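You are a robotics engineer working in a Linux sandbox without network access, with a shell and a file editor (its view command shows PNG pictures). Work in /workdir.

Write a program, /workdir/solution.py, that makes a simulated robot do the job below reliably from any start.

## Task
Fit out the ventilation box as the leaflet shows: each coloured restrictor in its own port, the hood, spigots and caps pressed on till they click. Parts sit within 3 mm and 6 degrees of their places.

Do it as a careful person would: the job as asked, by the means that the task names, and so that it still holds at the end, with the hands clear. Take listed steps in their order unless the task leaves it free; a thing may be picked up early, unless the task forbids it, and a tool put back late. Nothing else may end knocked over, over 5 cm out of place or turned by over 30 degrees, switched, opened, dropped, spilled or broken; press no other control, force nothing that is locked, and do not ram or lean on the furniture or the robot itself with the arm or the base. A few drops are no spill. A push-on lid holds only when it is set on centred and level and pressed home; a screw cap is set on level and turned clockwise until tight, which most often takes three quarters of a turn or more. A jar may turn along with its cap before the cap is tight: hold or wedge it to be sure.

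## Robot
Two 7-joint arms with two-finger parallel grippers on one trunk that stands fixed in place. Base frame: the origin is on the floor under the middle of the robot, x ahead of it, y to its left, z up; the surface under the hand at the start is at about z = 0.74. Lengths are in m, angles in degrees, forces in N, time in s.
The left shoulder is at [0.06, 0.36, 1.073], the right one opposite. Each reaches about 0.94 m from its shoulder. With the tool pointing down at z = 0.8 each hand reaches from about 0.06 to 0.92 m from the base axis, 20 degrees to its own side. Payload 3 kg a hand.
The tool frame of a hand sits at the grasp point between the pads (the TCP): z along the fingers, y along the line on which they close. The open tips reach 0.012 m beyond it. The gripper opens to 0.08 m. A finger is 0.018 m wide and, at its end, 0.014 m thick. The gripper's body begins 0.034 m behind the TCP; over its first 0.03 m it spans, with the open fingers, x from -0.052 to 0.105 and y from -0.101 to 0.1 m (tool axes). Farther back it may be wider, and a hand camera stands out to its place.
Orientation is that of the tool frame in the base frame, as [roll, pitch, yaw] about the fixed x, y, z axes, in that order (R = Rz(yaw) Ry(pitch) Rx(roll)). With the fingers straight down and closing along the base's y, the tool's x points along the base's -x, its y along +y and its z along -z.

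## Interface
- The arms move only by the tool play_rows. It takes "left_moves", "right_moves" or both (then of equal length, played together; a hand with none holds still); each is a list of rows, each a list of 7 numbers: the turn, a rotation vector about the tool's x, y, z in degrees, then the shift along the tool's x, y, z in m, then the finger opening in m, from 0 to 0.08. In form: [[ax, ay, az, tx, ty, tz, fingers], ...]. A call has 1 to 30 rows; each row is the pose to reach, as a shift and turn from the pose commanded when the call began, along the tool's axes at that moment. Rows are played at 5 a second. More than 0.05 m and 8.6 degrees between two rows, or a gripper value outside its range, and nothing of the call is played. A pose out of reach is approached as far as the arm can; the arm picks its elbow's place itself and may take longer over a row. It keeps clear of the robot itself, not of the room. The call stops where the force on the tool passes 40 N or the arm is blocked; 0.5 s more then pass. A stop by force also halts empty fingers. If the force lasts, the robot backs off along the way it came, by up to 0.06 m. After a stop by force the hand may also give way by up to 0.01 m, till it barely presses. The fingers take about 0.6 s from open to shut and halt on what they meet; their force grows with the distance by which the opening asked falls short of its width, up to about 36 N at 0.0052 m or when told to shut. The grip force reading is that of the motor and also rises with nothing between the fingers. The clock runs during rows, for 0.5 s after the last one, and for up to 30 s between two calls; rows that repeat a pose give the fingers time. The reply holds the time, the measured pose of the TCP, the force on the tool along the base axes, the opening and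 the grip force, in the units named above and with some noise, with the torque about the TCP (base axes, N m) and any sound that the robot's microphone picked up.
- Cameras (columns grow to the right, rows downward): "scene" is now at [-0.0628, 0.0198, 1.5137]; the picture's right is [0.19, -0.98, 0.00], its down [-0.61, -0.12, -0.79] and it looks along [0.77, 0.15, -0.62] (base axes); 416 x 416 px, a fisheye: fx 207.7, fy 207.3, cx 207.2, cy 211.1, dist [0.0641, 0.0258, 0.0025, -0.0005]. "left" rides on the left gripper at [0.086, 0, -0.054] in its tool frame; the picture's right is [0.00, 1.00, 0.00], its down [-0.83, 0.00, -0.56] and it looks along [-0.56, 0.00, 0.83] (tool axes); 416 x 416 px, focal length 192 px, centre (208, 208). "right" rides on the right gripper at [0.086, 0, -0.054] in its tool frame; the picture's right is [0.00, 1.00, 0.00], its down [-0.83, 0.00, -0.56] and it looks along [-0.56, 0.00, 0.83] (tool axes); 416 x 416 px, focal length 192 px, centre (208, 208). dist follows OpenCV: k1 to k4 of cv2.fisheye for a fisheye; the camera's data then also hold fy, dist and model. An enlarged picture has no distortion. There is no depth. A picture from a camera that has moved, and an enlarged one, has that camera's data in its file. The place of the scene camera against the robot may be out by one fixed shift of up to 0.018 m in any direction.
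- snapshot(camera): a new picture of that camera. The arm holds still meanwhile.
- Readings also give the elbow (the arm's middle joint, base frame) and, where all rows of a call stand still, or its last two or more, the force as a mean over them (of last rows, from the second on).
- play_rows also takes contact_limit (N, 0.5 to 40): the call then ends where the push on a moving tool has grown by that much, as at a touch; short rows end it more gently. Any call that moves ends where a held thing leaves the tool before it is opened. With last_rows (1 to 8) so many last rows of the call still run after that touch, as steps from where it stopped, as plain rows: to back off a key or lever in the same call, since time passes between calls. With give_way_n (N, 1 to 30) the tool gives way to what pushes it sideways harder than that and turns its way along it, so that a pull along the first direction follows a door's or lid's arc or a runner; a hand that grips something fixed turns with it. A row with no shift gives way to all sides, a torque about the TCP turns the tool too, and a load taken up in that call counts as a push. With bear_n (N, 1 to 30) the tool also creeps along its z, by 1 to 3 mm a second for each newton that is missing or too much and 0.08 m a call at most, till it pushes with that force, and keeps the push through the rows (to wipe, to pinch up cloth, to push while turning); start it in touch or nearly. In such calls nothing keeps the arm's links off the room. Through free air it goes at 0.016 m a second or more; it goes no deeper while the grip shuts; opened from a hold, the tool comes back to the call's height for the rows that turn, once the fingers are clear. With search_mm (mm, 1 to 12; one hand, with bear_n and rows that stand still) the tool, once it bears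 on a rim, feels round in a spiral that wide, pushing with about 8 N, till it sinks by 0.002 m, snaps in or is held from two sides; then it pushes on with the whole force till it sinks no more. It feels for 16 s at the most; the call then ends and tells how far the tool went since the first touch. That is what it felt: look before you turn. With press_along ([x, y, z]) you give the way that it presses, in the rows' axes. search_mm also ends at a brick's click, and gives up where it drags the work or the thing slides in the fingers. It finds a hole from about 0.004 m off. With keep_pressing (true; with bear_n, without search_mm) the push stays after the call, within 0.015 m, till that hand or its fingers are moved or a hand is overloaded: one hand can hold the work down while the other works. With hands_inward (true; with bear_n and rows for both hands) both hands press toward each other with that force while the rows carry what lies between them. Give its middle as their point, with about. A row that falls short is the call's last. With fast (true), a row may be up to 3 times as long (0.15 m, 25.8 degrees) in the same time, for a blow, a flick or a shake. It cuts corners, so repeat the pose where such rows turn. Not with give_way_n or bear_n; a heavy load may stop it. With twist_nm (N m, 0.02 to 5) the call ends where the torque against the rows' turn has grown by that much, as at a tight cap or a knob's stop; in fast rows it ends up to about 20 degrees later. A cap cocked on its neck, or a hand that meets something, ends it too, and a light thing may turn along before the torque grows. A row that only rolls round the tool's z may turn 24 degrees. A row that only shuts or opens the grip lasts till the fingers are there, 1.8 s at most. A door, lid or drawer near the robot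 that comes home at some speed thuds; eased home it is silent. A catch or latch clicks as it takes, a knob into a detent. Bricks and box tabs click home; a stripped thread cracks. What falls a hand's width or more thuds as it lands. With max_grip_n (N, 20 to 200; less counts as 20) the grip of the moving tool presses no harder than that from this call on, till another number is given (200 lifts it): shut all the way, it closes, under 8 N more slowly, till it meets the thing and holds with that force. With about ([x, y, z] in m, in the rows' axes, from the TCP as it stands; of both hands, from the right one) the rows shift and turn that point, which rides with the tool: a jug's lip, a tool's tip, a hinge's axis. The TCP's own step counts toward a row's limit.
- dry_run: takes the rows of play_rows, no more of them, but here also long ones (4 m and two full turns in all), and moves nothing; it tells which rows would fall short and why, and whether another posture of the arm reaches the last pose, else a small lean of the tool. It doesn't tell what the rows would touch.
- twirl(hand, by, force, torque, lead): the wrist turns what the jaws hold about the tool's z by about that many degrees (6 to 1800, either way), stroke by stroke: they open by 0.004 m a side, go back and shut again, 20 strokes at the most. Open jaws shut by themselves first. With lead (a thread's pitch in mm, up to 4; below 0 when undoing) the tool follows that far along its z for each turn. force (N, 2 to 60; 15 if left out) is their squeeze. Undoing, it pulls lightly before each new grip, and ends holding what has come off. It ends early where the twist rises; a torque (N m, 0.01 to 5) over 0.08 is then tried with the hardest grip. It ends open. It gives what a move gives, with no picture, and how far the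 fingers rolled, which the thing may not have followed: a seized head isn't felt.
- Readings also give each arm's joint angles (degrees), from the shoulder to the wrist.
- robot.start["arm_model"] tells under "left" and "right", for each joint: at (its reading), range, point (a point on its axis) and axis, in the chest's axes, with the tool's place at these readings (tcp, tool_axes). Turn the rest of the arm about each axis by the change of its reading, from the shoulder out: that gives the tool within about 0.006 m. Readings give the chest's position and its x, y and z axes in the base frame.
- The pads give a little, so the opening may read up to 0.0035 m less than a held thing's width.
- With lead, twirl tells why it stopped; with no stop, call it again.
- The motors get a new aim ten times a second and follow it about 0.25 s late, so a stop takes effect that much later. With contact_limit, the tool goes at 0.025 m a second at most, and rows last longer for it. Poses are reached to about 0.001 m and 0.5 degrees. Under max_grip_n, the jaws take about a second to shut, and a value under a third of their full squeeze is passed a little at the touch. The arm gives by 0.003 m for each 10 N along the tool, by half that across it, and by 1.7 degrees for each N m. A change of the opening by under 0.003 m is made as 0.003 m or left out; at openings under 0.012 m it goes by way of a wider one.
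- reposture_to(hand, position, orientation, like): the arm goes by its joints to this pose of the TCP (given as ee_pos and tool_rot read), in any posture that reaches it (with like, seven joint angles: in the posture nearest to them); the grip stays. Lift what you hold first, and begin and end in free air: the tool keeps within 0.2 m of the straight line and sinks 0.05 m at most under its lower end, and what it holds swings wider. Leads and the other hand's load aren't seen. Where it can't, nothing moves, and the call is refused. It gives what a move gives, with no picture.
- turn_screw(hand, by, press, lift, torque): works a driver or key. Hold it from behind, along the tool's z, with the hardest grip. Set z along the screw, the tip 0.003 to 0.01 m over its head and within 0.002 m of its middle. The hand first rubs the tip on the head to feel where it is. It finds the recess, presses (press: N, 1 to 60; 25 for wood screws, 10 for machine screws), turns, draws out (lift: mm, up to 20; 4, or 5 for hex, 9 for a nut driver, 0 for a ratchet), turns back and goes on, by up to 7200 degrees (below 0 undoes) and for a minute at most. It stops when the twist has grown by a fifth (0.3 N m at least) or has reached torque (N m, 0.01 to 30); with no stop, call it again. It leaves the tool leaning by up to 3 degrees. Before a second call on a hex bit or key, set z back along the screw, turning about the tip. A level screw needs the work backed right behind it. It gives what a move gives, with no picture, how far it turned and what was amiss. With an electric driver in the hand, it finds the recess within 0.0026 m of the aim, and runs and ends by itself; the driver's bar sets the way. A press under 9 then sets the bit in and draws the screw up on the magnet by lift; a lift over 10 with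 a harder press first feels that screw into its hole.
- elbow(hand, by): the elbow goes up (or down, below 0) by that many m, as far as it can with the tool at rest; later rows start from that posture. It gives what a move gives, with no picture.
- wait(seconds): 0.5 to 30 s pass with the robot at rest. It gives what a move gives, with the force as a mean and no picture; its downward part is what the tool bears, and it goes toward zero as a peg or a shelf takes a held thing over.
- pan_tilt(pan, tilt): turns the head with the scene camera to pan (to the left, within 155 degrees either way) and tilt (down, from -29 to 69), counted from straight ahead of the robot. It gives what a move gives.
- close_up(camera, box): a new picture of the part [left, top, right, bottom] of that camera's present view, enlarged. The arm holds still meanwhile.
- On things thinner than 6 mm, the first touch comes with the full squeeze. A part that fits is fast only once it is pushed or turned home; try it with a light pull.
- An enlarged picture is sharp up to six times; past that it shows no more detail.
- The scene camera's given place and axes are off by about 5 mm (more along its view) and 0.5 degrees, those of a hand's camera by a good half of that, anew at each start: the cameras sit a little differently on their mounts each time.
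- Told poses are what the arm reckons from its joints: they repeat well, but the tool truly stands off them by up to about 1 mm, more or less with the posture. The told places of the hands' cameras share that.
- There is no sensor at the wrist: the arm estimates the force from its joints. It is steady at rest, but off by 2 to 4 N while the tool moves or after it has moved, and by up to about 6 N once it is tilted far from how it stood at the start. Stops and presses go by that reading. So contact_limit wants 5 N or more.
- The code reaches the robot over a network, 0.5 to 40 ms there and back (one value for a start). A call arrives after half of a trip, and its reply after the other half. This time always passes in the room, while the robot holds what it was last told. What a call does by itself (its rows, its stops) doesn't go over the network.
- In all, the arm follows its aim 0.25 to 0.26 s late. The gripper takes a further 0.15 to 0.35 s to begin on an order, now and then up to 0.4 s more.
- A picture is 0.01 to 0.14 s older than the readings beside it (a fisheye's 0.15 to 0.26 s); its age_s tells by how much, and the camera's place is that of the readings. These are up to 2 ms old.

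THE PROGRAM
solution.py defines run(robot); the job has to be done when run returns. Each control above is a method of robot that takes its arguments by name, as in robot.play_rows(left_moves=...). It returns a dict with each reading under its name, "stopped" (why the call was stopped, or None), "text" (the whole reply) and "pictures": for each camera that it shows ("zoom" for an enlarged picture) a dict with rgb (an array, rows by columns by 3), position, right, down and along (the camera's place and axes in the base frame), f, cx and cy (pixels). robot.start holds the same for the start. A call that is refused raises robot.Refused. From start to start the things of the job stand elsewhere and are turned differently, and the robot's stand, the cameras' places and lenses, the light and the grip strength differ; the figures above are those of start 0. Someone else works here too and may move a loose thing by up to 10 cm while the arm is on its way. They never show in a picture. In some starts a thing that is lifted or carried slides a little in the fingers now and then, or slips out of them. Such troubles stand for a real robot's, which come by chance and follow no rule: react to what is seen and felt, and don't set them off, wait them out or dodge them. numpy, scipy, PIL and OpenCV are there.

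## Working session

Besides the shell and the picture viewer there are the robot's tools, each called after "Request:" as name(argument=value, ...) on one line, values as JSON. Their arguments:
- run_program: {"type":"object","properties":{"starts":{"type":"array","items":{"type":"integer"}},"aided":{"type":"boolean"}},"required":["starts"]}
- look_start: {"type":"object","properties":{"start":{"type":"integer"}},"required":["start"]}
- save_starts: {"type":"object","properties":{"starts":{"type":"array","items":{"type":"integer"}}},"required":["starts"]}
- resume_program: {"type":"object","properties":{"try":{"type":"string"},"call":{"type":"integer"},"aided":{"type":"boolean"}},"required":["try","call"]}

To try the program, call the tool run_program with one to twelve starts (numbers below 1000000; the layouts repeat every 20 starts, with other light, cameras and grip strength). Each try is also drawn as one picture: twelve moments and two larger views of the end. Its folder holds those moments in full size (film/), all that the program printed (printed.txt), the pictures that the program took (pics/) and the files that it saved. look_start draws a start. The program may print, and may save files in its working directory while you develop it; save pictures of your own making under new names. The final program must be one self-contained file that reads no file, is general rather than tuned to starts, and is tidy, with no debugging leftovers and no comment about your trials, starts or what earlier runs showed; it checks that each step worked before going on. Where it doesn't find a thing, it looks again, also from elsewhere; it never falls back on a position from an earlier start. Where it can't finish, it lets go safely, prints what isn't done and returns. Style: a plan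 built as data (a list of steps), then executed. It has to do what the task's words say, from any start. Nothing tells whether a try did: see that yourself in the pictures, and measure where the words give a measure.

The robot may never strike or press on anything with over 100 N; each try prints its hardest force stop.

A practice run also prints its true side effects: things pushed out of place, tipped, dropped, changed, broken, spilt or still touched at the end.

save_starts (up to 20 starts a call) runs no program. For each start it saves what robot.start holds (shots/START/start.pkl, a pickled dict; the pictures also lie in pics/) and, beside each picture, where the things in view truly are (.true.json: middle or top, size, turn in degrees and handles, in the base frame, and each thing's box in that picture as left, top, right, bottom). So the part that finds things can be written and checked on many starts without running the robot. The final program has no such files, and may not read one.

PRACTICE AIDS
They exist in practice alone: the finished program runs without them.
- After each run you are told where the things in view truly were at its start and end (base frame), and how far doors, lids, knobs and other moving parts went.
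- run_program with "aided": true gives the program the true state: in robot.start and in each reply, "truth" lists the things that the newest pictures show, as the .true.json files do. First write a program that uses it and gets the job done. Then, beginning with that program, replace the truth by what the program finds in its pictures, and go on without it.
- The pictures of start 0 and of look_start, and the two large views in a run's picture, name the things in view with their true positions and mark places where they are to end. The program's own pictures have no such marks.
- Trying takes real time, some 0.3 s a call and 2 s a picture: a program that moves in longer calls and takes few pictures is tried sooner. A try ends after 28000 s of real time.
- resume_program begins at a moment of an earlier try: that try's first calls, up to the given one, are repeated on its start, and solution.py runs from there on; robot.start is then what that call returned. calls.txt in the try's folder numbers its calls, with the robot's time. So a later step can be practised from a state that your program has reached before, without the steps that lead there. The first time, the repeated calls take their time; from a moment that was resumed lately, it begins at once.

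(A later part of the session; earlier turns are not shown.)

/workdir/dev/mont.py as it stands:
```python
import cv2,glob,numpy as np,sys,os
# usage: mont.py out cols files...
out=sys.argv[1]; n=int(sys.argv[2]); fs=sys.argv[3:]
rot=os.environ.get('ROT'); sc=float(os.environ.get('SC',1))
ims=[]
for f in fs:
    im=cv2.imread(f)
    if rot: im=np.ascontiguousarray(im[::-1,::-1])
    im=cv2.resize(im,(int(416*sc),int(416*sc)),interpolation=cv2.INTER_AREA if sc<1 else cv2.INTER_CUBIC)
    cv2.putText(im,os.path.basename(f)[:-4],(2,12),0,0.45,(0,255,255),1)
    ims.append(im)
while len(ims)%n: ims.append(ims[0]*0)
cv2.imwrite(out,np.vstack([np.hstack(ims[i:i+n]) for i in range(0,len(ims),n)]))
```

```bash
cd /workdir; cat /tmp/tab.py; python /tmp/tab.py; ls runs; ls shots/0 shots/0/pics; cat shots/0/pics/000_scene.true.json | head -c 5000
```

```text
import json,glob,numpy as np
for s in range(20):
    th={}
    for c in ['scene','left','right']:
        d=json.load(open(f'shots/{s}/pics/000_{c}.true.json'))
        for t in d['things']:
            th[(t['name'],tuple(t['centre']))]=t
        ks=[k for k in d if k not in('things','time_s')]
        if ks: print(ks)
    print('== start',s)
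    for k in sorted(th):
        t=th[k]
        print('  ',t['name'],t['centre'],t['size'],t['yaw'],t['tilt'],t['foot_top_z'],{a:b for a,b in t.items() if a not in('name','centre','size','yaw','tilt','foot_top_z','box')} or '')
== start 0
   air distribution housing [0.712, 0.119, 0.793] [0.35, 0.19, 0.089] -91.0 0 [0.749, 0.838] 
   black duct spigot [0.505, -0.312, 0.772] [0.058, 0.058, 0.05] 130.0 16 [0.74, 0.804] 
   black duct spigot [0.55, -0.059, 0.774] [0.058, 0.058, 0.05] 158.0 0 [0.749, 0.799] 
   black duct spigot [0.563, -0.199, 0.774] [0.058, 0.058, 0.05] -91.0 0 [0.749, 0.799] 
   black duct spigot [0.772, -0.109, 0.774] [0.058, 0.058, 0.05] -63.0 0 [0.749, 0.799] 
   blue duct seal [0.652, -0.285, 0.754] [0.059, 0.059, 0.011] -91.0 0 [0.749, 0.76] 
   blue duct seal [0.653, -0.2, 0.754] [0.059, 0.059, 0.011] -91.0 0 [0.749, 0.76] 
   blue duct seal [0.743, -0.201, 0.754] [0.059, 0.059, 0.011] -91.0 0 [0.749, 0.76] 
   blue duct seal [0.746, -0.297, 0.754] [0.059, 0.059, 0.011] -101.0 0 [0.749, 0.76] 
   green flow restrictor [0.559, 0.193, 0.76] [0.04, 0.04, 0.022] 100.0 0 [0.749, 0.771] 
   orange filter hood [0.734, 0.501, 0.759] [0.026, 0.156, 0.021] -121.0 0 [0.749, 0.77] 
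   pleated filter [0.71, 0.369, 0.785] [0.012, 0.14, 0.072] -91.0 0 [0.749, 0.821] 
   red flow restrictor [0.583, 0.022, 0.76] [0.04, 0.04, 0.022] -1.0 0 [0.749, 0.771] 
   white blanking cap [0.556, 0.337, 0.757] [0.058, 0.058, 0.016] -100.0 0 [0.749, 0.765] 
   yellow flow restrictor [0.512, 0.032, 0.76] [0.04, 0.04, 0.022] 12.0 0 [0.749, 0.771] 
   yellow flow restrictor [0.561, 0.101, 0.76] [0.04, 0.04, 0.022] -91.0 0 [0.749, 0.771] 
== start 1
   air distribution housing [0.632, -0.043, 0.793] [0.35, 0.19, 0.089] -88.0 0 [0.749, 0.838] 
   black duct spigot [0.463, -0.467, 0.774] [0.058, 0.058, 0.05] -76.0 0 [0.749, 0.799] 
   black duct spigot [0.53, -0.275, 0.774] [0.058, 0.058, 0.05] -3.0 0 [0.749, 0.799] 
   black duct spigot [0.662, -0.283, 0.774] [0.058, 0.058, 0.05] -15.0 0 [0.749, 0.799] 
   black duct spigot [0.712, -0.456, 0.774] [0.058, 0.058, 0.05] -170.0 0 [0.749, 0.799] 
   blue duct seal [0.464, -0.189, 0.754] [0.059, 0.059, 0.011] 158.0 0 [0.749, 0.76] 
   blue duct seal [0.596, -0.377, 0.754] [0.059, 0.059, 0.011] 164.0 0 [0.749, 0.76] 
   blue duct seal [0.604, -0.464, 0.754] [0.059, 0.059, 0.011] 91.0 0 [0.749, 0.76] 
   blue duct seal [0.677, -0.362, 0.754] [0.059, 0.059, 0.011] -88.0 0 [0.749, 0.76] 
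   green flow restrictor [0.444, 0.004, 0.76] [0.04, 0.04, 0.022] 110.0 0 [0.749, 0.771] 
   orange filter hood [0.658, 0.263, 0.759] [0.026, 0.156, 0.021] 78.0 0 [0.749, 0.77] 
   pleated filter [0.619, 0.207, 0.785] [0.012, 0.14, 0.072] -88.0 0 [0.749, 0.821] 
   red flow restrictor [0.435, 0.081, 0.76] [0.04, 0.04, 0.022] 48.0 0 [0.749, 0.771] 
   white blanking cap [0.467, 0.358, 0.757] [0.058, 0.058, 0.016] -149.0 0 [0.749, 0.765] 
   yellow flow restrictor [0.46, -0.092, 0.76] [0.04, 0.04, 0.022] -177.0 0 [0.749, 0.771] 
   yellow flow restrictor [0.477, 0.184, 0.76] [0.04, 0.04, 0.022] -112.0 0 [0.749, 0.771] 
== start 2
   air distribution housing [0.612, 0.183, 0.793] [0.35, 0.19, 0.089] -90.0 0 [0.749, 0.838] 
   black duct spigot [0.42, -0.001, 0.774] [0.058, 0.058, 0.05] -23.0 0 [0.749, 0.799] 
   black duct spigot [0.459, -0.21, 0.774] [0.058, 0.058, 0.05] 89.0 0 [0.749, 0.799] 
   black duct spigot [0.468, -0.138, 0.774] [0.058, 0.058, 0.05] -90.0 0 [0.749, 0.799] 
   black duct spigot [0.558, -0.053, 0.774] [0.058, 0.058, 0.05] -90.0 0 [0.749, 0.799] 
   blue duct seal [0.542, -0.17, 0.754] [0.059, 0.059, 0.011] 94.0 0 [0.749, 0.76] 
   blue duct seal [0.55, -0.256, 0.754] [0.059, 0.059, 0.011] 11.0 0 [0.749, 0.76] 
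   blue duct seal [0.634, -0.118, 0.754] [0.059, 0.059, 0.011] 179.0 0 [0.749, 0.76] 
   blue duct seal [0.642, -0.266, 0.754] [0.059, 0.059, 0.011] 69.0 17 [0.737, 0.77] 
   green flow restrictor [0.455, 0.177, 0.76] [0.04, 0.04, 0.022] -10.0 0 [0.749, 0.771] 
   orange filter hood [0.601, 0.527, 0.759] [0.026, 0.156, 0.021] 77.0 0 [0.749, 0.77] 
   pleated filter [0.605, 0.432, 0.785] [0.012, 0.14, 0.072] -90.0 0 [0.749, 0.821] 
   red flow restrictor [0.435, 0.288, 0.76] [0.04, 0.04, 0.022] -73.0 0 [0.749, 0.771] 
   white blanking cap [0.47, 0.364, 0.757] [0.058, 0.058, 0.016] 95.0 0 [0.749, 0.765] 
   yellow flow restrictor [0.415, 0.104, 0.76] [0.04, 0.04, 0.022] 89.0 0 [0.749, 0.771] 
   yellow flow restrictor [0.658, -0.027, 0.76] [0.04, 0.04, 0.022] 92.0 0 [0.749, 0.771] 
== start 3
   air distribution housing [0.782, 0.245, 0.793] [0.35, 0.19, 0.089] -175.0 0 [0.749, 0.838] 
   black duct spigot [0.476, -0.284, 0.774] [0.058, 0.058, 0.05] -6.0 0 [0.749, 0.799] 
   black duct spigot [0.499, -0.11, 0.774] [0.058, 0.058, 0.05] -124.0 0 [0.749, 0.799] 
   black duct spigot [0.524, -0.195, 0.774] [0.058, 0.058, 0.05] -89.0 0 [0.749, 0.799] 
   black duct spigot [0.666, -0.093, 0.774] [0.058, 0.058, 0.05] -92.0 0 [0.749, 0.799] 
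   blue duct seal [0.503, 0.012, 0.754] [0.059, 0.059, 0.011] -82.0 0 [0.749, 0.76] 
   blue duct seal [0.579, -0.333, 0.752] [0.059, 0.059, 0.011] 108.0 13 [0.738, 0.765] 
   blue duct seal [0.686, 0.024, 0.754] [0.059, 0.059, 0.011] 173.0 0 [0.749, 0.76] 
   blue duct seal [0.735, -0.299, 0.754] [0.059, 0.059, 0.011] -71.0 0 [0.749, 0.76] 
   green flow restrictor [0.495, 0.257, 0.76] [0.04, 0.04, 0.022] -84.0 0 [0.749, 0.771] 
   orange filter hood [0.554, 0.449, 0.759] [0.026, 0.156, 0.021] 120.0 0 [0.749, 0.77] 
   pleated filter [0.651, 0.378, 0.785] [0.012, 0.14, 0.072] -89.0 0 [0.749, 0.821] 
   red flow restrictor [0.665, 0.511, 0.76] [0.04, 0.04, 0.022] 17.0 0 [0.749, 0.771] 
   white blanking cap [0.512, 0.354, 0.757] [0.058, 0.058, 0.016] -89.0 0 [0.749, 0.765] 
   yellow flow restrictor [0.473, 0.105, 0.76] [0.04, 0.04, 0.022] -168.0 0 [0.749, 0.771] 
   yellow flow restrictor [0.476, 0.177, 0.76] [0.04, 0.04, 0.022] -106.0 0 [0.749, 0.771] 
== start 4
   air distribution housing [0.576, -0.039, 0.793] [0.35, 0.19, 0.089] -92.0 0 [0.749, 0.838] 
   black duct spigot [0.376, -0.484, 0.773] [0.058, 0.058, 0.05] 30.0 17 [0.737, 0.808] 
   black duct spigot [0.418, -0.352, 0.774] [0.058, 0.058, 0.05] -92.0 0 [0.749, 0.799] 
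   black duct spigot [0.511, -0.271, 0.774] [0.058, 0.058, 0.05] -92.0 0 [0.749, 0.799] 
   black duct spigot [0.612, -0.276, 0.774] [0.058, 0.058, 0.05] 108.0 0 [0.749, 0.799] 
   blue duct seal [0.504, -0.441, 0.754] [0.059, 0.059, 0.011] -92.0 0 [0.749, 0.76] 
   blue duct seal [0.508, -0.356, 0.754] [0.059, 0.059, 0.011] -92.0 0 [0.749, 0.76] 
   blue duct seal [0.581, -0.372, 0.754] [0.059, 0.059, 0.011] 179.0 0 [0.749, 0.76] 
   blue duct seal [0.594, -0.445, 0.754] [0.059, 0.059, 0.011] -92.0 0 [0.749, 0.76] 
   green flow restrictor [0.387, -0.187, 0.76] [0.04, 0.04, 0.022] -124.0 0 [0.749, 0.771] 
   orange filter hood [0.412, 0.318, 0.759] [0.026, 0.156, 0.021] -159.0 0 [0.749, 0.77] 
   pleated filter [0.582, 0.211, 0.785] [0.012, 0.14, 0.072] -92.0 0 [0.749, 0.821] 
   red flow restrictor [0.405, 0.113, 0.76] [0.04, 0.04, 0.022] -32.0 0 [0.749, 0.771] 
   white blanking cap [0.546, 0.297, 0.757] [0.058, 0.058, 0.016] 10.0 0 [0.749, 0.765] 
   yellow flow restrictor [0.399, -0.064, 0.76] [0.04, 0.04, 0.022] -65.0 0 [0.749, 0.771] 
   yellow flow restrictor [0.422, -0.127, 0.76] [0.04, 0.04, 0.022] -92.0 0 [0.749, 0.771] 
== start 5
   air distribution housing [0.722, 0.08, 0.793] [0.35, 0.19, 0.089] -91.0 0 [0.749, 0.838] 
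   black duct spigot [0.526, -0.334, 0.774] [0.058, 0.058, 0.05] 33.0 0 [0.749, 0.799] 
   black duct spigot [0.527, -0.211, 0.774] [0.058, 0.058, 0.05] -88.0 0 [0.749, 0.799] 
   black duct spigot [0.539, -0.096, 0.774] [0.058, 0.058, 0.05] 1.0 0 [0.749, 0.799] 
   black duct spigot [0.664, -0.154, 0.774] [0.058, 0.058, 0.05] -91.0 0 [0.749, 0.799] 
   blue duct seal [0.654, -0.37, 0.753] [0.059, 0.059, 0.011] 179.0 15 [0.74, 0.766] 
   blue duct seal [0.662, -0.263, 0.754] [0.059, 0.059, 0.011] -68.0 0 [0.749, 0.76] 
   blue duct seal [0.748, -0.364, 0.754] [0.059, 0.059, 0.011] -51.0 0 [0.749, 0.76] 
   blue duct seal [0.749, -0.161, 0.754] [0.059, 0.059, 0.011] 10.0 0 [0.749, 0.76] 
   green flow restrictor [0.573, 0.137, 0.76] [0.04, 0.04, 0.022] -91.0 0 [0.749, 0.771] 
   orange filter hood [0.707, 0.398, 0.759] [0.026, 0.156, 0.021] 75.0 0 [0.749, 0.77] 
   pleated filter [0.721, 0.33, 0.785] [0.012, 0.14, 0.072] -91.0 0 [0.749, 0.821] 
   red flow restrictor [0.553, 0.231, 0.76] [0.04, 0.04, 0.022] 1.0 0 [0.749, 0.771] 
   white blanking cap [0.539, 0.305, 0.757] [0.058, 0.058, 0.016] 172.0 0 [0.749, 0.765] 
   yellow flow restrictor [0.52, 0.123, 0.76] [0.04, 0.04, 0.022] 89.0 0 [0.749, 0.771] 
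   yellow flow restrictor [0.541, 0.067, 0.76] [0.04, 0.04, 0.022] 3.0 0 [0.749, 0.771] 
== start 6
   air distribution housing [0.631, 0.075, 0.793] [0.35, 0.19, 0.089] -92.0 0 [0.749, 0.838] 
   black duct spigot [0.443, -0.245, 0.774] [0.058, 0.058, 0.05] -20.0 0 [0.749, 0.799] 
   black duct spigot [0.443, -0.114, 0.774] [0.058, 0.058, 0.05] -79.0 0 [0.749, 0.799] 
   black duct spigot [0.459, -0.348, 0.774] [0.058, 0.058, 0.05] 90.0 0 [0.749, 0.799] 
   black duct spigot [0.569, -0.158, 0.774] [0.058, 0.058, 0.05] -92.0 0 [0.749, 0.799] 
   blue duct seal [0.565, -0.328, 0.754] [0.059, 0.059, 0.011] -92.0 0 [0.749, 0.76] 
   blue duct seal [0.567, -0.243, 0.754] [0.059, 0.059, 0.011] -92.0 0 [0.749, 0.76] 
   blue duct seal [0.655, -0.33, 0.754] [0.059, 0.059, 0.011] -92.0 0 [0.749, 0.76] 
   blue duct seal [0.659, -0.166, 0.754] [0.059, 0.059, 0.011] -114.0 0 [0.749, 0.76] 
   green flow restrictor [0.482, 0.117, 0.76] [0.04, 0.04, 0.022] 67.0 0 [0.749, 0.771] 
   orange filter hood [0.592, 0.438, 0.759] [0.026, 0.156, 0.021] -33.0 0 [0.749, 0.77] 
   pleated filter [0.633, 0.325, 0.785] [0.012, 0.14, 0.072] -92.0 0 [0.749, 0.821] 
   red flow restrictor [0.43, 0.188, 0.76] [0.04, 0.04, 0.022] -20.0 0 [0.749, 0.771] 
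   white blanking cap [0.444, 0.275, 0.757] [0.058, 0.058, 0.016] 88.0 0 [0.749, 0.765] 
   yellow flow restrictor [0.485, -0.028, 0.76] [0.04, 0.04, 0.022] 2.0 0 [0.749, 0.771] 
   yellow flow restrictor [0.494, 0.031, 0.76] [0.04, 0.04, 0.022] -95.0 0 [0.749, 0.771] 
== start 7
   air distribution housing [0.498, 0.13, 0.793] [0.35, 0.19, 0.089] -90.0 0 [0.749, 0.838] 
   black duct spigot [0.302, -0.308, 0.772] [0.058, 0.058, 0.05] -151.0 15 [0.738, 0.806] 
   black duct spigot [0.318, -0.039, 0.774] [0.058, 0.058, 0.05] 167.0 0 [0.749, 0.799] 
   black duct spigot [0.351, -0.162, 0.774] [0.058, 0.058, 0.05] 56.0 0 [0.749, 0.799] 
   black duct spigot [0.445, -0.106, 0.774] [0.058, 0.058, 0.05] -90.0 0 [0.749, 0.799] 
   blue duct seal [0.445, -0.191, 0.754] [0.059, 0.059, 0.011] -90.0 0 [0.749, 0.76] 
   blue duct seal [0.453, -0.313, 0.754] [0.059, 0.059, 0.011] 119.0 0 [0.749, 0.76] 
   blue duct seal [0.541, -0.301, 0.754] [0.059, 0.059, 0.011] -177.0 0 [0.749, 0.76] 
   blue duct seal [0.553, -0.133, 0.754] [0.059, 0.059, 0.011] 38.0 0 [0.749, 0.76] 
   green flow restrictor [0.338, 0.186, 0.76] [0.04, 0.04, 0.022] -36.0 0 [0.749, 0.771] 
   orange filter hood [0.342, 0.413, 0.759] [0.026, 0.156, 0.021] 26.0 0 [0.749, 0.77] 
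   pleated filter [0.492, 0.38, 0.785] [0.012, 0.14, 0.072] -90.0 0 [0.749, 0.821] 
   red flow restrictor [0.348, 0.259, 0.76] [0.04, 0.04, 0.022] -90.0 0 [0.749, 0.771] 
   white blanking cap [0.432, 0.548, 0.756] [0.058, 0.058, 0.016] -105.0 18 [0.738, 0.774] 
   yellow flow restrictor [0.334, 0.046, 0.76] [0.04, 0.04, 0.022] 104.0 0 [0.749, 0.771] 
   yellow flow restrictor [0.348, 0.109, 0.76] [0.04, 0.04, 0.022] -90.0 0 [0.749, 0.771] 
== start 8
   air distribution housing [0.516, 0.086, 0.793] [0.35, 0.19, 0.089] -89.0 0 [0.749, 0.838] 
   black duct spigot [0.329, -0.377, 0.77] [0.058, 0.058, 0.05] 27.0 12 [0.738, 0.803] 
   black duct spigot [0.375, -0.151, 0.774] [0.058, 0.058, 0.05] -89.0 0 [0.749, 0.799] 
   black duct spigot [0.376, -0.236, 0.774] [0.058, 0.058, 0.05] -89.0 0 [0.749, 0.799] 
   black duct spigot [0.494, -0.144, 0.774] [0.058, 0.058, 0.05] 11.0 0 [0.749, 0.799] 
   blue duct seal [0.466, -0.235, 0.754] [0.059, 0.059, 0.011] -89.0 0 [0.749, 0.76] 
   blue duct seal [0.479, -0.374, 0.752] [0.059, 0.059, 0.011] -59.0 12 [0.738, 0.765] 
   blue duct seal [0.578, -0.231, 0.754] [0.059, 0.059, 0.011] -122.0 0 [0.749, 0.76] 
   blue duct seal [0.584, -0.136, 0.754] [0.059, 0.059, 0.011] 170.0 0 [0.749, 0.76] 
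   green flow restrictor [0.324, 0.392, 0.76] [0.04, 0.04, 0.022] 55.0 0 [0.749, 0.771] 
   orange filter hood [0.589, 0.435, 0.759] [0.026, 0.156, 0.021] -41.0 0 [0.749, 0.77] 
   pleated filter [0.506, 0.336, 0.785] [0.012, 0.14, 0.072] -89.0 0 [0.749, 0.821] 
   red flow restrictor [0.346, 0.067, 0.76] [0.04, 0.04, 0.022] 23.0 0 [0.749, 0.771] 
   white blanking cap [0.316, 0.292, 0.757] [0.058, 0.058, 0.016] 99.0 0 [0.749, 0.765] 
   yellow flow restrictor [0.345, -0.076, 0.76] [0.04, 0.04, 0.022] -159.0 0 [0.749, 0.771] 
   yellow flow restrictor [0.37, 0.005, 0.76] [0.04, 0.04, 0.022] -96.0 0 [0.749, 0.771] 
== start 9
   air distribution housing [0.657, 0.152, 0.793] [0.35, 0.19, 0.089] -91.0 0 [0.749, 0.838] 
   black duct spigot [0.453, -0.293, 0.771] [0.058, 0.058, 0.05] -165.0 14 [0.737, 0.805] 
   black duct spigot [0.505, -0.164, 0.774] [0.058, 0.058, 0.05] -91.0 0 [0.749, 0.799] 
   black duct spigot [0.507, -0.079, 0.774] [0.058, 0.058, 0.05] -91.0 0 [0.749, 0.799] 
   black duct spigot [0.597, -0.082, 0.774] [0.058, 0.058, 0.05] -91.0 0 [0.749, 0.799] 
   blue duct seal [0.592, -0.252, 0.754] [0.059, 0.059, 0.011] -91.0 0 [0.749, 0.76] 
   blue duct seal [0.594, -0.167, 0.754] [0.059, 0.059, 0.011] -91.0 0 [0.749, 0.76] 
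   blue duct seal [0.675, -0.127, 0.754] [0.059, 0.059, 0.011] 11.0 0 [0.749, 0.76] 
   blue duct seal [0.692, -0.27, 0.754] [0.059, 0.059, 0.011] 152.0 0 [0.749, 0.76] 
   green flow restrictor [0.489, 0.279, 0.76] [0.04, 0.04, 0.022] -81.0 0 [0.749, 0.771] 
   orange filter hood [0.68, 0.506, 0.759] [0.026, 0.156, 0.021] -162.0 0 [0.749, 0.77] 
   pleated filter [0.658, 0.402, 0.785] [0.012, 0.14, 0.072] -91.0 0 [0.749, 0.821] 
   red flow restrictor [0.594, 0.474, 0.76] [0.04, 0.04, 0.022] 160.0 0 [0.749, 0.771] 
   white blanking cap [0.538, 0.394, 0.757] [0.058, 0.058, 0.016] 18.0 0 [0.749, 0.765] 
   yellow flow restrictor [0.46, 0.037, 0.76] [0.04, 0.04, 0.022] 88.0 0 [0.749, 0.771] 
   yellow flow restrictor [0.503, 0.198, 0.76] [0.04, 0.04, 0.022] -46.0 0 [0.749, 0.771] 
== start 10
   air distribution housing [0.676, 0.073, 0.793] [0.35, 0.19, 0.089] -91.0 0 [0.749, 0.838] 
   black duct spigot [0.504, -0.272, 0.774] [0.058, 0.058, 0.05] 43.0 0 [0.749, 0.799] 
< truncated lines 187-214 >
...1] 
   white blanking cap [0.422, 0.353, 0.757] [0.058, 0.058, 0.016] -160.0 0 [0.749, 0.765] 
   yellow flow restrictor [0.408, 0.008, 0.76] [0.04, 0.04, 0.022] 14.0 0 [0.749, 0.771] 
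   yellow flow restrictor [0.436, 0.071, 0.76] [0.04, 0.04, 0.022] -159.0 0 [0.749, 0.771] 
== start 12
   air distribution housing [0.487, 0.039, 0.793] [0.35, 0.19, 0.089] -88.0 0 [0.749, 0.838] 
   black duct spigot [0.355, -0.286, 0.774] [0.058, 0.058, 0.05] -88.0 0 [0.749, 0.799] 
   black duct spigot [0.356, -0.14, 0.774] [0.058, 0.058, 0.05] 1.0 0 [0.749, 0.799] 
   black duct spigot [0.365, -0.389, 0.774] [0.058, 0.058, 0.05] 19.0 0 [0.749, 0.799] 
   black duct spigot [0.442, -0.198, 0.774] [0.058, 0.058, 0.05] -88.0 0 [0.749, 0.799] 
   blue duct seal [0.445, -0.283, 0.754] [0.059, 0.059, 0.011] -88.0 0 [0.749, 0.76] 
   blue duct seal [0.448, -0.367, 0.754] [0.059, 0.059, 0.011] -88.0 0 [0.749, 0.76] 
   blue duct seal [0.535, -0.279, 0.754] [0.059, 0.059, 0.011] -88.0 0 [0.749, 0.76] 
   blue duct seal [0.538, -0.364, 0.754] [0.059, 0.059, 0.011] -88.0 0 [0.749, 0.76] 
   green flow restrictor [0.28, 0.106, 0.76] [0.04, 0.04, 0.022] 175.0 0 [0.749, 0.771] 
   orange filter hood [0.38, 0.454, 0.759] [0.026, 0.156, 0.021] -26.0 7 [0.74, 0.778] 
   pleated filter [0.472, 0.289, 0.785] [0.012, 0.14, 0.072] -88.0 0 [0.749, 0.821] 
   red flow restrictor [0.327, 0.274, 0.76] [0.04, 0.04, 0.022] 152.0 0 [0.749, 0.771] 
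   white blanking cap [0.482, 0.403, 0.757] [0.058, 0.058, 0.016] -158.0 0 [0.749, 0.765] 
   yellow flow restrictor [0.321, 0.015, 0.76] [0.04, 0.04, 0.022] -21.0 0 [0.749, 0.771] 
   yellow flow restrictor [0.545, -0.197, 0.76] [0.04, 0.04, 0.022] -30.0 0 [0.749, 0.771] 
== start 13
   air distribution housing [0.603, 0.078, 0.793] [0.35, 0.19, 0.089] -90.0 0 [0.749, 0.838] 
   black duct spigot [0.413, -0.321, 0.774] [0.058, 0.058, 0.05] -3.0 0 [0.749, 0.799] 
   black duct spigot [0.456, -0.241, 0.774] [0.058, 0.058, 0.05] -90.0 0 [0.749, 0.799] 
   black duct spigot [0.456, -0.156, 0.774] [0.058, 0.058, 0.05] -90.0 0 [0.749, 0.799] 
   black duct spigot [0.546, -0.157, 0.774] [0.058, 0.058, 0.05] -90.0 0 [0.749, 0.799] 
   blue duct seal [0.508, -0.37, 0.754] [0.059, 0.059, 0.011] -77.0 17 [0.738, 0.769] 
   blue duct seal [0.546, -0.242, 0.754] [0.059, 0.059, 0.011] -90.0 0 [0.749, 0.76] 
   blue duct seal [0.647, -0.346, 0.754] [0.059, 0.059, 0.011] 21.0 0 [0.749, 0.76] 
   blue duct seal [0.662, -0.194, 0.754] [0.059, 0.059, 0.011] -90.0 0 [0.749, 0.76] 
   green flow restrictor [0.465, 0.405, 0.76] [0.04, 0.04, 0.022] -80.0 0 [0.749, 0.771] 
   orange filter hood [0.596, 0.501, 0.759] [0.026, 0.156, 0.021] 137.0 7 [0.74, 0.777] 
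   pleated filter [0.599, 0.328, 0.785] [0.012, 0.14, 0.072] -90.0 0 [0.749, 0.821] 
   red flow restrictor [0.423, 0.049, 0.76] [0.04, 0.04, 0.022] -93.0 0 [0.749, 0.771] 
   white blanking cap [0.415, 0.32, 0.757] [0.058, 0.058, 0.016] 143.0 0 [0.749, 0.765] 
   yellow flow restrictor [0.417, 0.126, 0.76] [0.04, 0.04, 0.022] -139.0 0 [0.749, 0.771] 
   yellow flow restrictor [0.418, -0.019, 0.76] [0.04, 0.04, 0.022] -4.0 0 [0.749, 0.771] 
== start 14
   air distribution housing [0.678, -0.025, 0.793] [0.35, 0.19, 0.089] -88.0 0 [0.749, 0.838] 
   black duct spigot [0.54, -0.264, 0.774] [0.058, 0.058, 0.05] -88.0 0 [0.749, 0.799] 
   black duct spigot [0.542, -0.349, 0.774] [0.058, 0.058, 0.05] -88.0 0 [0.749, 0.799] 
   black duct spigot [0.545, -0.434, 0.774] [0.058, 0.058, 0.05] -88.0 0 [0.749, 0.799] 
   black duct spigot [0.683, -0.265, 0.774] [0.058, 0.058, 0.05] 161.0 0 [0.749, 0.799] 
   blue duct seal [0.632, -0.346, 0.754] [0.059, 0.059, 0.011] -88.0 0 [0.749, 0.76] 
   blue duct seal [0.635, -0.431, 0.754] [0.059, 0.059, 0.011] -88.0 0 [0.749, 0.76] 
   blue duct seal [0.722, -0.343, 0.754] [0.059, 0.059, 0.011] -88.0 0 [0.749, 0.76] 
   blue duct seal [0.749, -0.453, 0.754] [0.059, 0.059, 0.011] -111.0 0 [0.749, 0.76] 
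   green flow restrictor [0.527, 0.026, 0.76] [0.04, 0.04, 0.022] -88.0 0 [0.749, 0.771] 
   orange filter hood [0.616, 0.272, 0.759] [0.026, 0.156, 0.021] -92.0 0 [0.749, 0.77] 
   pleated filter [0.666, 0.225, 0.785] [0.012, 0.14, 0.072] -88.0 0 [0.749, 0.821] 
   red flow restrictor [0.618, 0.371, 0.76] [0.04, 0.04, 0.022] -78.0 0 [0.749, 0.771] 
   white blanking cap [0.502, 0.198, 0.757] [0.058, 0.058, 0.016] 179.0 0 [0.749, 0.765] 
   yellow flow restrictor [0.489, -0.07, 0.76] [0.04, 0.04, 0.022] -95.0 0 [0.749, 0.771] 
   yellow flow restrictor [0.541, -0.173, 0.76] [0.04, 0.04, 0.022] -90.0 0 [0.749, 0.771] 
== start 15
   air distribution housing [0.713, 0.253, 0.793] [0.35, 0.19, 0.089] 3.0 0 [0.749, 0.838] 
   black duct spigot [0.399, -0.309, 0.773] [0.058, 0.058, 0.05] 29.0 18 [0.737, 0.808] 
   black duct spigot [0.434, -0.177, 0.774] [0.058, 0.058, 0.05] -92.0 0 [0.749, 0.799] 
   black duct spigot [0.535, -0.093, 0.774] [0.058, 0.058, 0.05] 178.0 0 [0.749, 0.799] 
   black duct spigot [0.55, -0.018, 0.774] [0.058, 0.058, 0.05] -2.0 0 [0.749, 0.799] 
   blue duct seal [0.524, -0.284, 0.754] [0.059, 0.059, 0.011] 70.0 0 [0.749, 0.76] 
   blue duct seal [0.548, 0.094, 0.754] [0.059, 0.059, 0.011] -3.0 0 [0.749, 0.76] 
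   blue duct seal [0.611, -0.155, 0.754] [0.059, 0.059, 0.011] -95.0 0 [0.749, 0.76] 
   blue duct seal [0.623, -0.312, 0.754] [0.059, 0.059, 0.011] -39.0 17 [0.736, 0.771] 
   green flow restrictor [0.417, -0.043, 0.76] [0.04, 0.04, 0.022] -27.0 0 [0.749, 0.771] 
   orange filter hood [0.669, 0.441, 0.759] [0.026, 0.156, 0.021] 73.0 0 [0.749, 0.77] 
   pleated filter [0.593, 0.388, 0.785] [0.012, 0.14, 0.072] -92.0 0 [0.749, 0.821] 
   red flow restrictor [0.408, 0.212, 0.76] [0.04, 0.04, 0.022] -175.0 0 [0.749, 0.771] 
   white blanking cap [0.525, 0.55, 0.757] [0.058, 0.058, 0.016] 132.0 0 [0.749, 0.765] 
   yellow flow restrictor [0.403, 0.121, 0.76] [0.04, 0.04, 0.022] 171.0 0 [0.749, 0.771] 
   yellow flow restrictor [0.656, 0.047, 0.76] [0.04, 0.04, 0.022] -122.0 0 [0.749, 0.771] 
== start 16
   air distribution housing [0.584, 0.15, 0.793] [0.35, 0.19, 0.089] -92.0 0 [0.749, 0.838] 
   black duct spigot [0.402, 0.011, 0.774] [0.058, 0.058, 0.05] 110.0 0 [0.749, 0.799] 
   black duct spigot [0.428, -0.25, 0.774] [0.058, 0.058, 0.05] -92.0 0 [0.749, 0.799] 
   black duct spigot [0.432, -0.08, 0.774] [0.058, 0.058, 0.05] -92.0 0 [0.749, 0.799] 
   black duct spigot [0.516, -0.076, 0.774] [0.058, 0.058, 0.05] -20.0 0 [0.749, 0.799] 
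   blue duct seal [0.435, -0.166, 0.754] [0.059, 0.059, 0.011] 44.0 0 [0.749, 0.76] 
   blue duct seal [0.518, -0.253, 0.754] [0.059, 0.059, 0.011] -92.0 0 [0.749, 0.76] 
   blue duct seal [0.61, -0.17, 0.754] [0.059, 0.059, 0.011] -92.0 0 [0.749, 0.76] 
   blue duct seal [0.625, -0.254, 0.754] [0.059, 0.059, 0.011] -44.0 0 [0.749, 0.76] 
   green flow restrictor [0.413, 0.229, 0.76] [0.04, 0.04, 0.022] -7.0 0 [0.749, 0.771] 
   orange filter hood [0.63, 0.535, 0.759] [0.026, 0.156, 0.021] -158.0 0 [0.749, 0.77] 
   pleated filter [0.586, 0.401, 0.785] [0.012, 0.14, 0.072] -92.0 0 [0.749, 0.821] 
   red flow restrictor [0.438, 0.285, 0.76] [0.04, 0.04, 0.022] -92.0 0 [0.749, 0.771] 
   white blanking cap [0.401, 0.41, 0.757] [0.058, 0.058, 0.016] -162.0 0 [0.749, 0.765] 
   yellow flow restrictor [0.414, 0.117, 0.76] [0.04, 0.04, 0.022] -42.0 0 [0.749, 0.771] 
   yellow flow restrictor [0.597, -0.082, 0.76] [0.04, 0.04, 0.022] -17.0 0 [0.749, 0.771] 
== start 17
   air distribution housing [0.615, 0.038, 0.793] [0.35, 0.19, 0.089] -92.0 0 [0.749, 0.838] 
   black duct spigot [0.425, -0.19, 0.774] [0.058, 0.058, 0.05] 164.0 0 [0.749, 0.799] 
   black duct spigot [0.457, -0.362, 0.774] [0.058, 0.058, 0.05] -92.0 0 [0.749, 0.799] 
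   black duct spigot [0.47, -0.284, 0.774] [0.058, 0.058, 0.05] 18.0 0 [0.749, 0.799] 
   black duct spigot [0.553, -0.195, 0.774] [0.058, 0.058, 0.05] -92.0 0 [0.749, 0.799] 
   blue duct seal [0.542, -0.395, 0.754] [0.059, 0.059, 0.011] 91.0 0 [0.749, 0.76] 
   blue duct seal [0.55, -0.28, 0.754] [0.059, 0.059, 0.011] -92.0 0 [0.749, 0.76] 
   blue duct seal [0.652, -0.419, 0.752] [0.059, 0.059, 0.011] -28.0 13 [0.738, 0.767] 
   blue duct seal [0.679, -0.257, 0.754] [0.059, 0.059, 0.011] 179.0 0 [0.749, 0.76] 
   green flow restrictor [0.463, 0.199, 0.76] [0.04, 0.04, 0.022] -136.0 0 [0.749, 0.771] 
   orange filter hood [0.585, 0.439, 0.759] [0.026, 0.156, 0.021] 7.0 0 [0.749, 0.77] 
   pleated filter [0.618, 0.288, 0.785] [0.012, 0.14, 0.072] -92.0 0 [0.749, 0.821] 
   red flow restrictor [0.407, -0.047, 0.76] [0.04, 0.04, 0.022] 12.0 0 [0.749, 0.771] 
   white blanking cap [0.473, 0.37, 0.757] [0.058, 0.058, 0.016] 30.0 0 [0.749, 0.765] 
   yellow flow restrictor [0.465, 0.023, 0.76] [0.04, 0.04, 0.022] -92.0 0 [0.749, 0.771] 
   yellow flow restrictor [0.479, -0.069, 0.76] [0.04, 0.04, 0.022] -9.0 0 [0.749, 0.771] 
== start 18
   air distribution housing [0.588, 0.095, 0.793] [0.35, 0.19, 0.089] -92.0 0 [0.749, 0.838] 
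   black duct spigot [0.38, -0.323, 0.774] [0.058, 0.058, 0.05] -143.0 0 [0.749, 0.799] 
   black duct spigot [0.414, -0.216, 0.774] [0.058, 0.058, 0.05] 53.0 0 [0.749, 0.799] 
   black duct spigot [0.438, -0.079, 0.774] [0.058, 0.058, 0.05] 17.0 0 [0.749, 0.799] 
   black duct spigot [0.526, -0.138, 0.774] [0.058, 0.058, 0.05] -92.0 0 [0.749, 0.799] 
   blue duct seal [0.516, -0.335, 0.754] [0.059, 0.059, 0.011] 21.0 0 [0.749, 0.76] 
   blue duct seal [0.524, -0.223, 0.754] [0.059, 0.059, 0.011] -92.0 0 [0.749, 0.76] 
   blue duct seal [0.601, -0.214, 0.754] [0.059, 0.059, 0.011] -11.0 0 [0.749, 0.76] 
   blue duct seal [0.633, -0.311, 0.754] [0.059, 0.059, 0.011] -63.0 0 [0.749, 0.76] 
   green flow restrictor [0.394, 0.18, 0.76] [0.04, 0.04, 0.022] 54.0 0 [0.749, 0.771] 
   orange filter hood [0.619, 0.495, 0.759] [0.026, 0.156, 0.021] -169.0 0 [0.749, 0.77] 
   pleated filter [0.591, 0.345, 0.785] [0.012, 0.14, 0.072] -92.0 0 [0.749, 0.821] 
   red flow restrictor [0.451, 0.255, 0.76] [0.04, 0.04, 0.022] 73.0 0 [0.749, 0.771] 
   white blanking cap [0.451, 0.33, 0.757] [0.058, 0.058, 0.016] -92.0 0 [0.749, 0.765] 
   yellow flow restrictor [0.436, 0.026, 0.76] [0.04, 0.04, 0.022] 31.0 0 [0.749, 0.771] 
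   yellow flow restrictor [0.642, -0.134, 0.76] [0.04, 0.04, 0.022] 172.0 0 [0.749, 0.771] 
== start 19
   air distribution housing [0.634, 0.015, 0.793] [0.35, 0.19, 0.089] -88.0 0 [0.749, 0.838] 
   black duct spigot [0.479, -0.419, 0.774] [0.058, 0.058, 0.05] -35.0 0 [0.749, 0.799] 
   black duct spigot [0.495, -0.223, 0.774] [0.058, 0.058, 0.05] -88.0 0 [0.749, 0.799] 
   black duct spigot [0.497, -0.308, 0.774] [0.058, 0.058, 0.05] -88.0 0 [0.749, 0.799] 
   black duct spigot [0.585, -0.221, 0.774] [0.058, 0.058, 0.05] -88.0 0 [0.749, 0.799] 
   blue duct seal [0.585, -0.427, 0.754] [0.059, 0.059, 0.011] 67.0 0 [0.749, 0.76] 
   blue duct seal [0.587, -0.306, 0.754] [0.059, 0.059, 0.011] -88.0 0 [0.749, 0.76] 
   blue duct seal [0.712, -0.353, 0.754] [0.059, 0.059, 0.011] -104.0 0 [0.749, 0.76] 
   blue duct seal [0.713, -0.253, 0.754] [0.059, 0.059, 0.011] 3.0 0 [0.749, 0.76] 
   green flow restrictor [0.738, 0.249, 0.76] [0.04, 0.04, 0.022] -143.0 0 [0.749, 0.771] 
   orange filter hood [0.565, 0.425, 0.759] [0.026, 0.156, 0.021] 5.0 0 [0.749, 0.77] 
   pleated filter [0.622, 0.265, 0.785] [0.012, 0.14, 0.072] -88.0 0 [0.749, 0.821] 
   red flow restrictor [0.475, -0.006, 0.76] [0.04, 0.04, 0.022] 94.0 0 [0.749, 0.771] 
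   white blanking cap [0.432, 0.249, 0.757] [0.058, 0.058, 0.016] -177.0 0 [0.749, 0.765] 
   yellow flow restrictor [0.432, -0.067, 0.76] [0.04, 0.04, 0.022] -84.0 0 [0.749, 0.771] 
   yellow flow restrictor [0.458, -0.135, 0.76] [0.04, 0.04, 0.022] -32.0 0 [0.749, 0.771] 
002_start1
003_start0
004_start0
005_start0
005_start1
005_start11
005_start15
005_start2
005_start3
005_start4
005_start5
005_start6
005_start7
006_start0
007_start0
008_start11
009_start0
010_start0
011_start0
012_start0
013_start0
014_start0
shots/0:
pics
start.pkl

shots/0/pics:
000_left.json
000_left.png
000_left.true.json
000_right.json
000_right.png
000_right.true.json
000_scene.json
000_scene.png
000_scene.true.json
{"time_s": 0.0, "things": [{"name": "air distribution housing", "centre": [0.712, 0.119, 0.793], "size": [0.35, 0.19, 0.089], "yaw": -91.0, "tilt": 0, "foot_top_z": [0.749, 0.838], "box": [182, 209, 254, 249]}, {"name": "pleated filter", "centre": [0.71, 0.369, 0.785], "size": [0.012, 0.14, 0.072], "yaw": -91.0, "tilt": 0, "foot_top_z": [0.749, 0.821], "box": [165, 209, 177, 235]}, {"name": "green flow restrictor", "centre": [0.559, 0.193, 0.76], "size": [0.04, 0.04, 0.022], "yaw": 100.0, "tilt": 0, "foot_top_z": [0.749, 0.771]}, {"name": "yellow flow restrictor", "centre": [0.512, 0.032, 0.76], "size": [0.04, 0.04, 0.022], "yaw": 12.0, "tilt": 0, "foot_top_z": [0.749, 0.771], "box": [226, 261, 236, 268]}, {"name": "red flow restrictor", "centre": [0.583, 0.022, 0.76], "size": [0.04, 0.04, 0.022], "yaw": -1.0, "tilt": 0, "foot_top_z": [0.749, 0.771], "box": [230, 249, 239, 256]}, {"name": "yellow flow restrictor", "centre": [0.561, 0.101, 0.76], "size": [0.04, 0.04, 0.022], "yaw": -91.0, "tilt": 0, "foot_top_z": [0.749, 0.771], "box": [213, 251, 222, 258]}, {"name": "blue duct seal",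 "centre": [0.653, -0.2, 0.754], "size": [0.059, 0.059, 0.011], "yaw": -91.0, "tilt": 0, "foot_top_z": [0.749, 0.76], "box": [274, 241, 286, 252]}, {"name": "blue duct seal", "centre": [0.652, -0.285, 0.754], "size": [0.059, 0.059, 0.011], "yaw": -91.0, "tilt": 0, "foot_top_z": [0.749, 0.76], "box": [290, 244, 303, 255]}, {"name": "blue duct seal", "centre": [0.743, -0.201, 0.754], "size": [0.059, 0.059, 0.011], "yaw": -91.0, "tilt": 0, "foot_top_z": [0.749, 0.76], "box": [273, 230, 285, 239]}, {"name": "blue duct seal", "centre": [0.746, -0.297, 0.754], "size": [0.059, 0.059, 0.011], "yaw": -101.0, "tilt": 0, "foot_top_z": [0.749, 0.76], "box": [290, 232, 302, 241]}, {"name": "orange filter hood", "centre": [0.734, 0.501, 0.759], "size": [0.026, 0.156, 0.021], "yaw": -121.0, "tilt": 0, "foot_top_z": [0.749, 0.77], "box": [139, 210, 164, 228]}, {"name": "black duct spigot", "centre": [0.55, -0.059, 0.774], "size": [0.058, 0.058, 0.05], "yaw": 158.0, "tilt": 0, "foot_top_z": [0.749, 0.799], "box": [245, 250, 258, 265]}, {"name": "black duct spigot", "centre": [0.563, -0.199, 0.774], "size": [0.058, 0.058, 0.05], "yaw": -91.0, "tilt": 0, "foot_top_z": [0.749, 0.799], "box": [274, 251, 289, 266]}, {"name": "black duct spigot", "centre": [0.505, -0.312, 0.772], "size": [0.058, 0.058, 0.05], "yaw": 130.0, "tilt": 16, "foot_top_z": [0.74, 0.804], "box": [297, 263, 314, 280]}, {"name": "black duct spigot", "centre": [0.772, -0.109, 0.774], "size": [0.058, 0.058, 0.05], "yaw": -63.0, "tilt": 0, "foot_top_z": [0.749, 0.799], "box": [256, 219, 268, 234]}, {"name": "white blanking cap", "centre": [0.556, 0.337, 0.757], "size": [0.058, 0.058, 0.016], "yaw": -100.0, "tilt": 0, "foot_top_z": [0.749, 0.765], "box": [163, 242, 175, 253]}]}
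```

```bash
cd /workdir; python dev/mont.py /tmp/m1.png 3 start0/pics/000_scene.png start0/pics/000_left.png start0/pics/000_right.png; ls runs/007_start0/pics | head -120 | tr '\n' ' '; python dev/mont.py /tmp/m2.png 4 runs/007_start0/pics/0{05,08,11,14,18,21,25,28,32,37,44,47}_*.png
```

```text
000_left.json 000_left.png 000_right.json 000_right.png 000_scene.json 000_scene.png 004_left.json 004_left.png 005_zoom.json 005_zoom.png 007_left.json 007_left.png 008_zoom.json 008_zoom.png 010_left.json 010_left.png 011_zoom.json 011_zoom.png 013_left.json 013_left.png 014_zoom.json 014_zoom.png 017_left.json 017_left.png 018_zoom.json 018_zoom.png 020_left.json 020_left.png 021_zoom.json 021_zoom.png 024_left.json 024_left.png 025_zoom.json 025_zoom.png 027_left.json 027_left.png 028_zoom.json 028_zoom.png 031_left.json 031_left.png 032_zoom.json 032_zoom.png 036_right.json 036_right.png 037_zoom.json 037_zoom.png 039_right.json 039_right.png 040_zoom.json 040_zoom.png 043_right.json 043_right.png 044_zoom.json 044_zoom.png 046_right.json 046_right.png 047_zoom.json 047_zoom.png 
```

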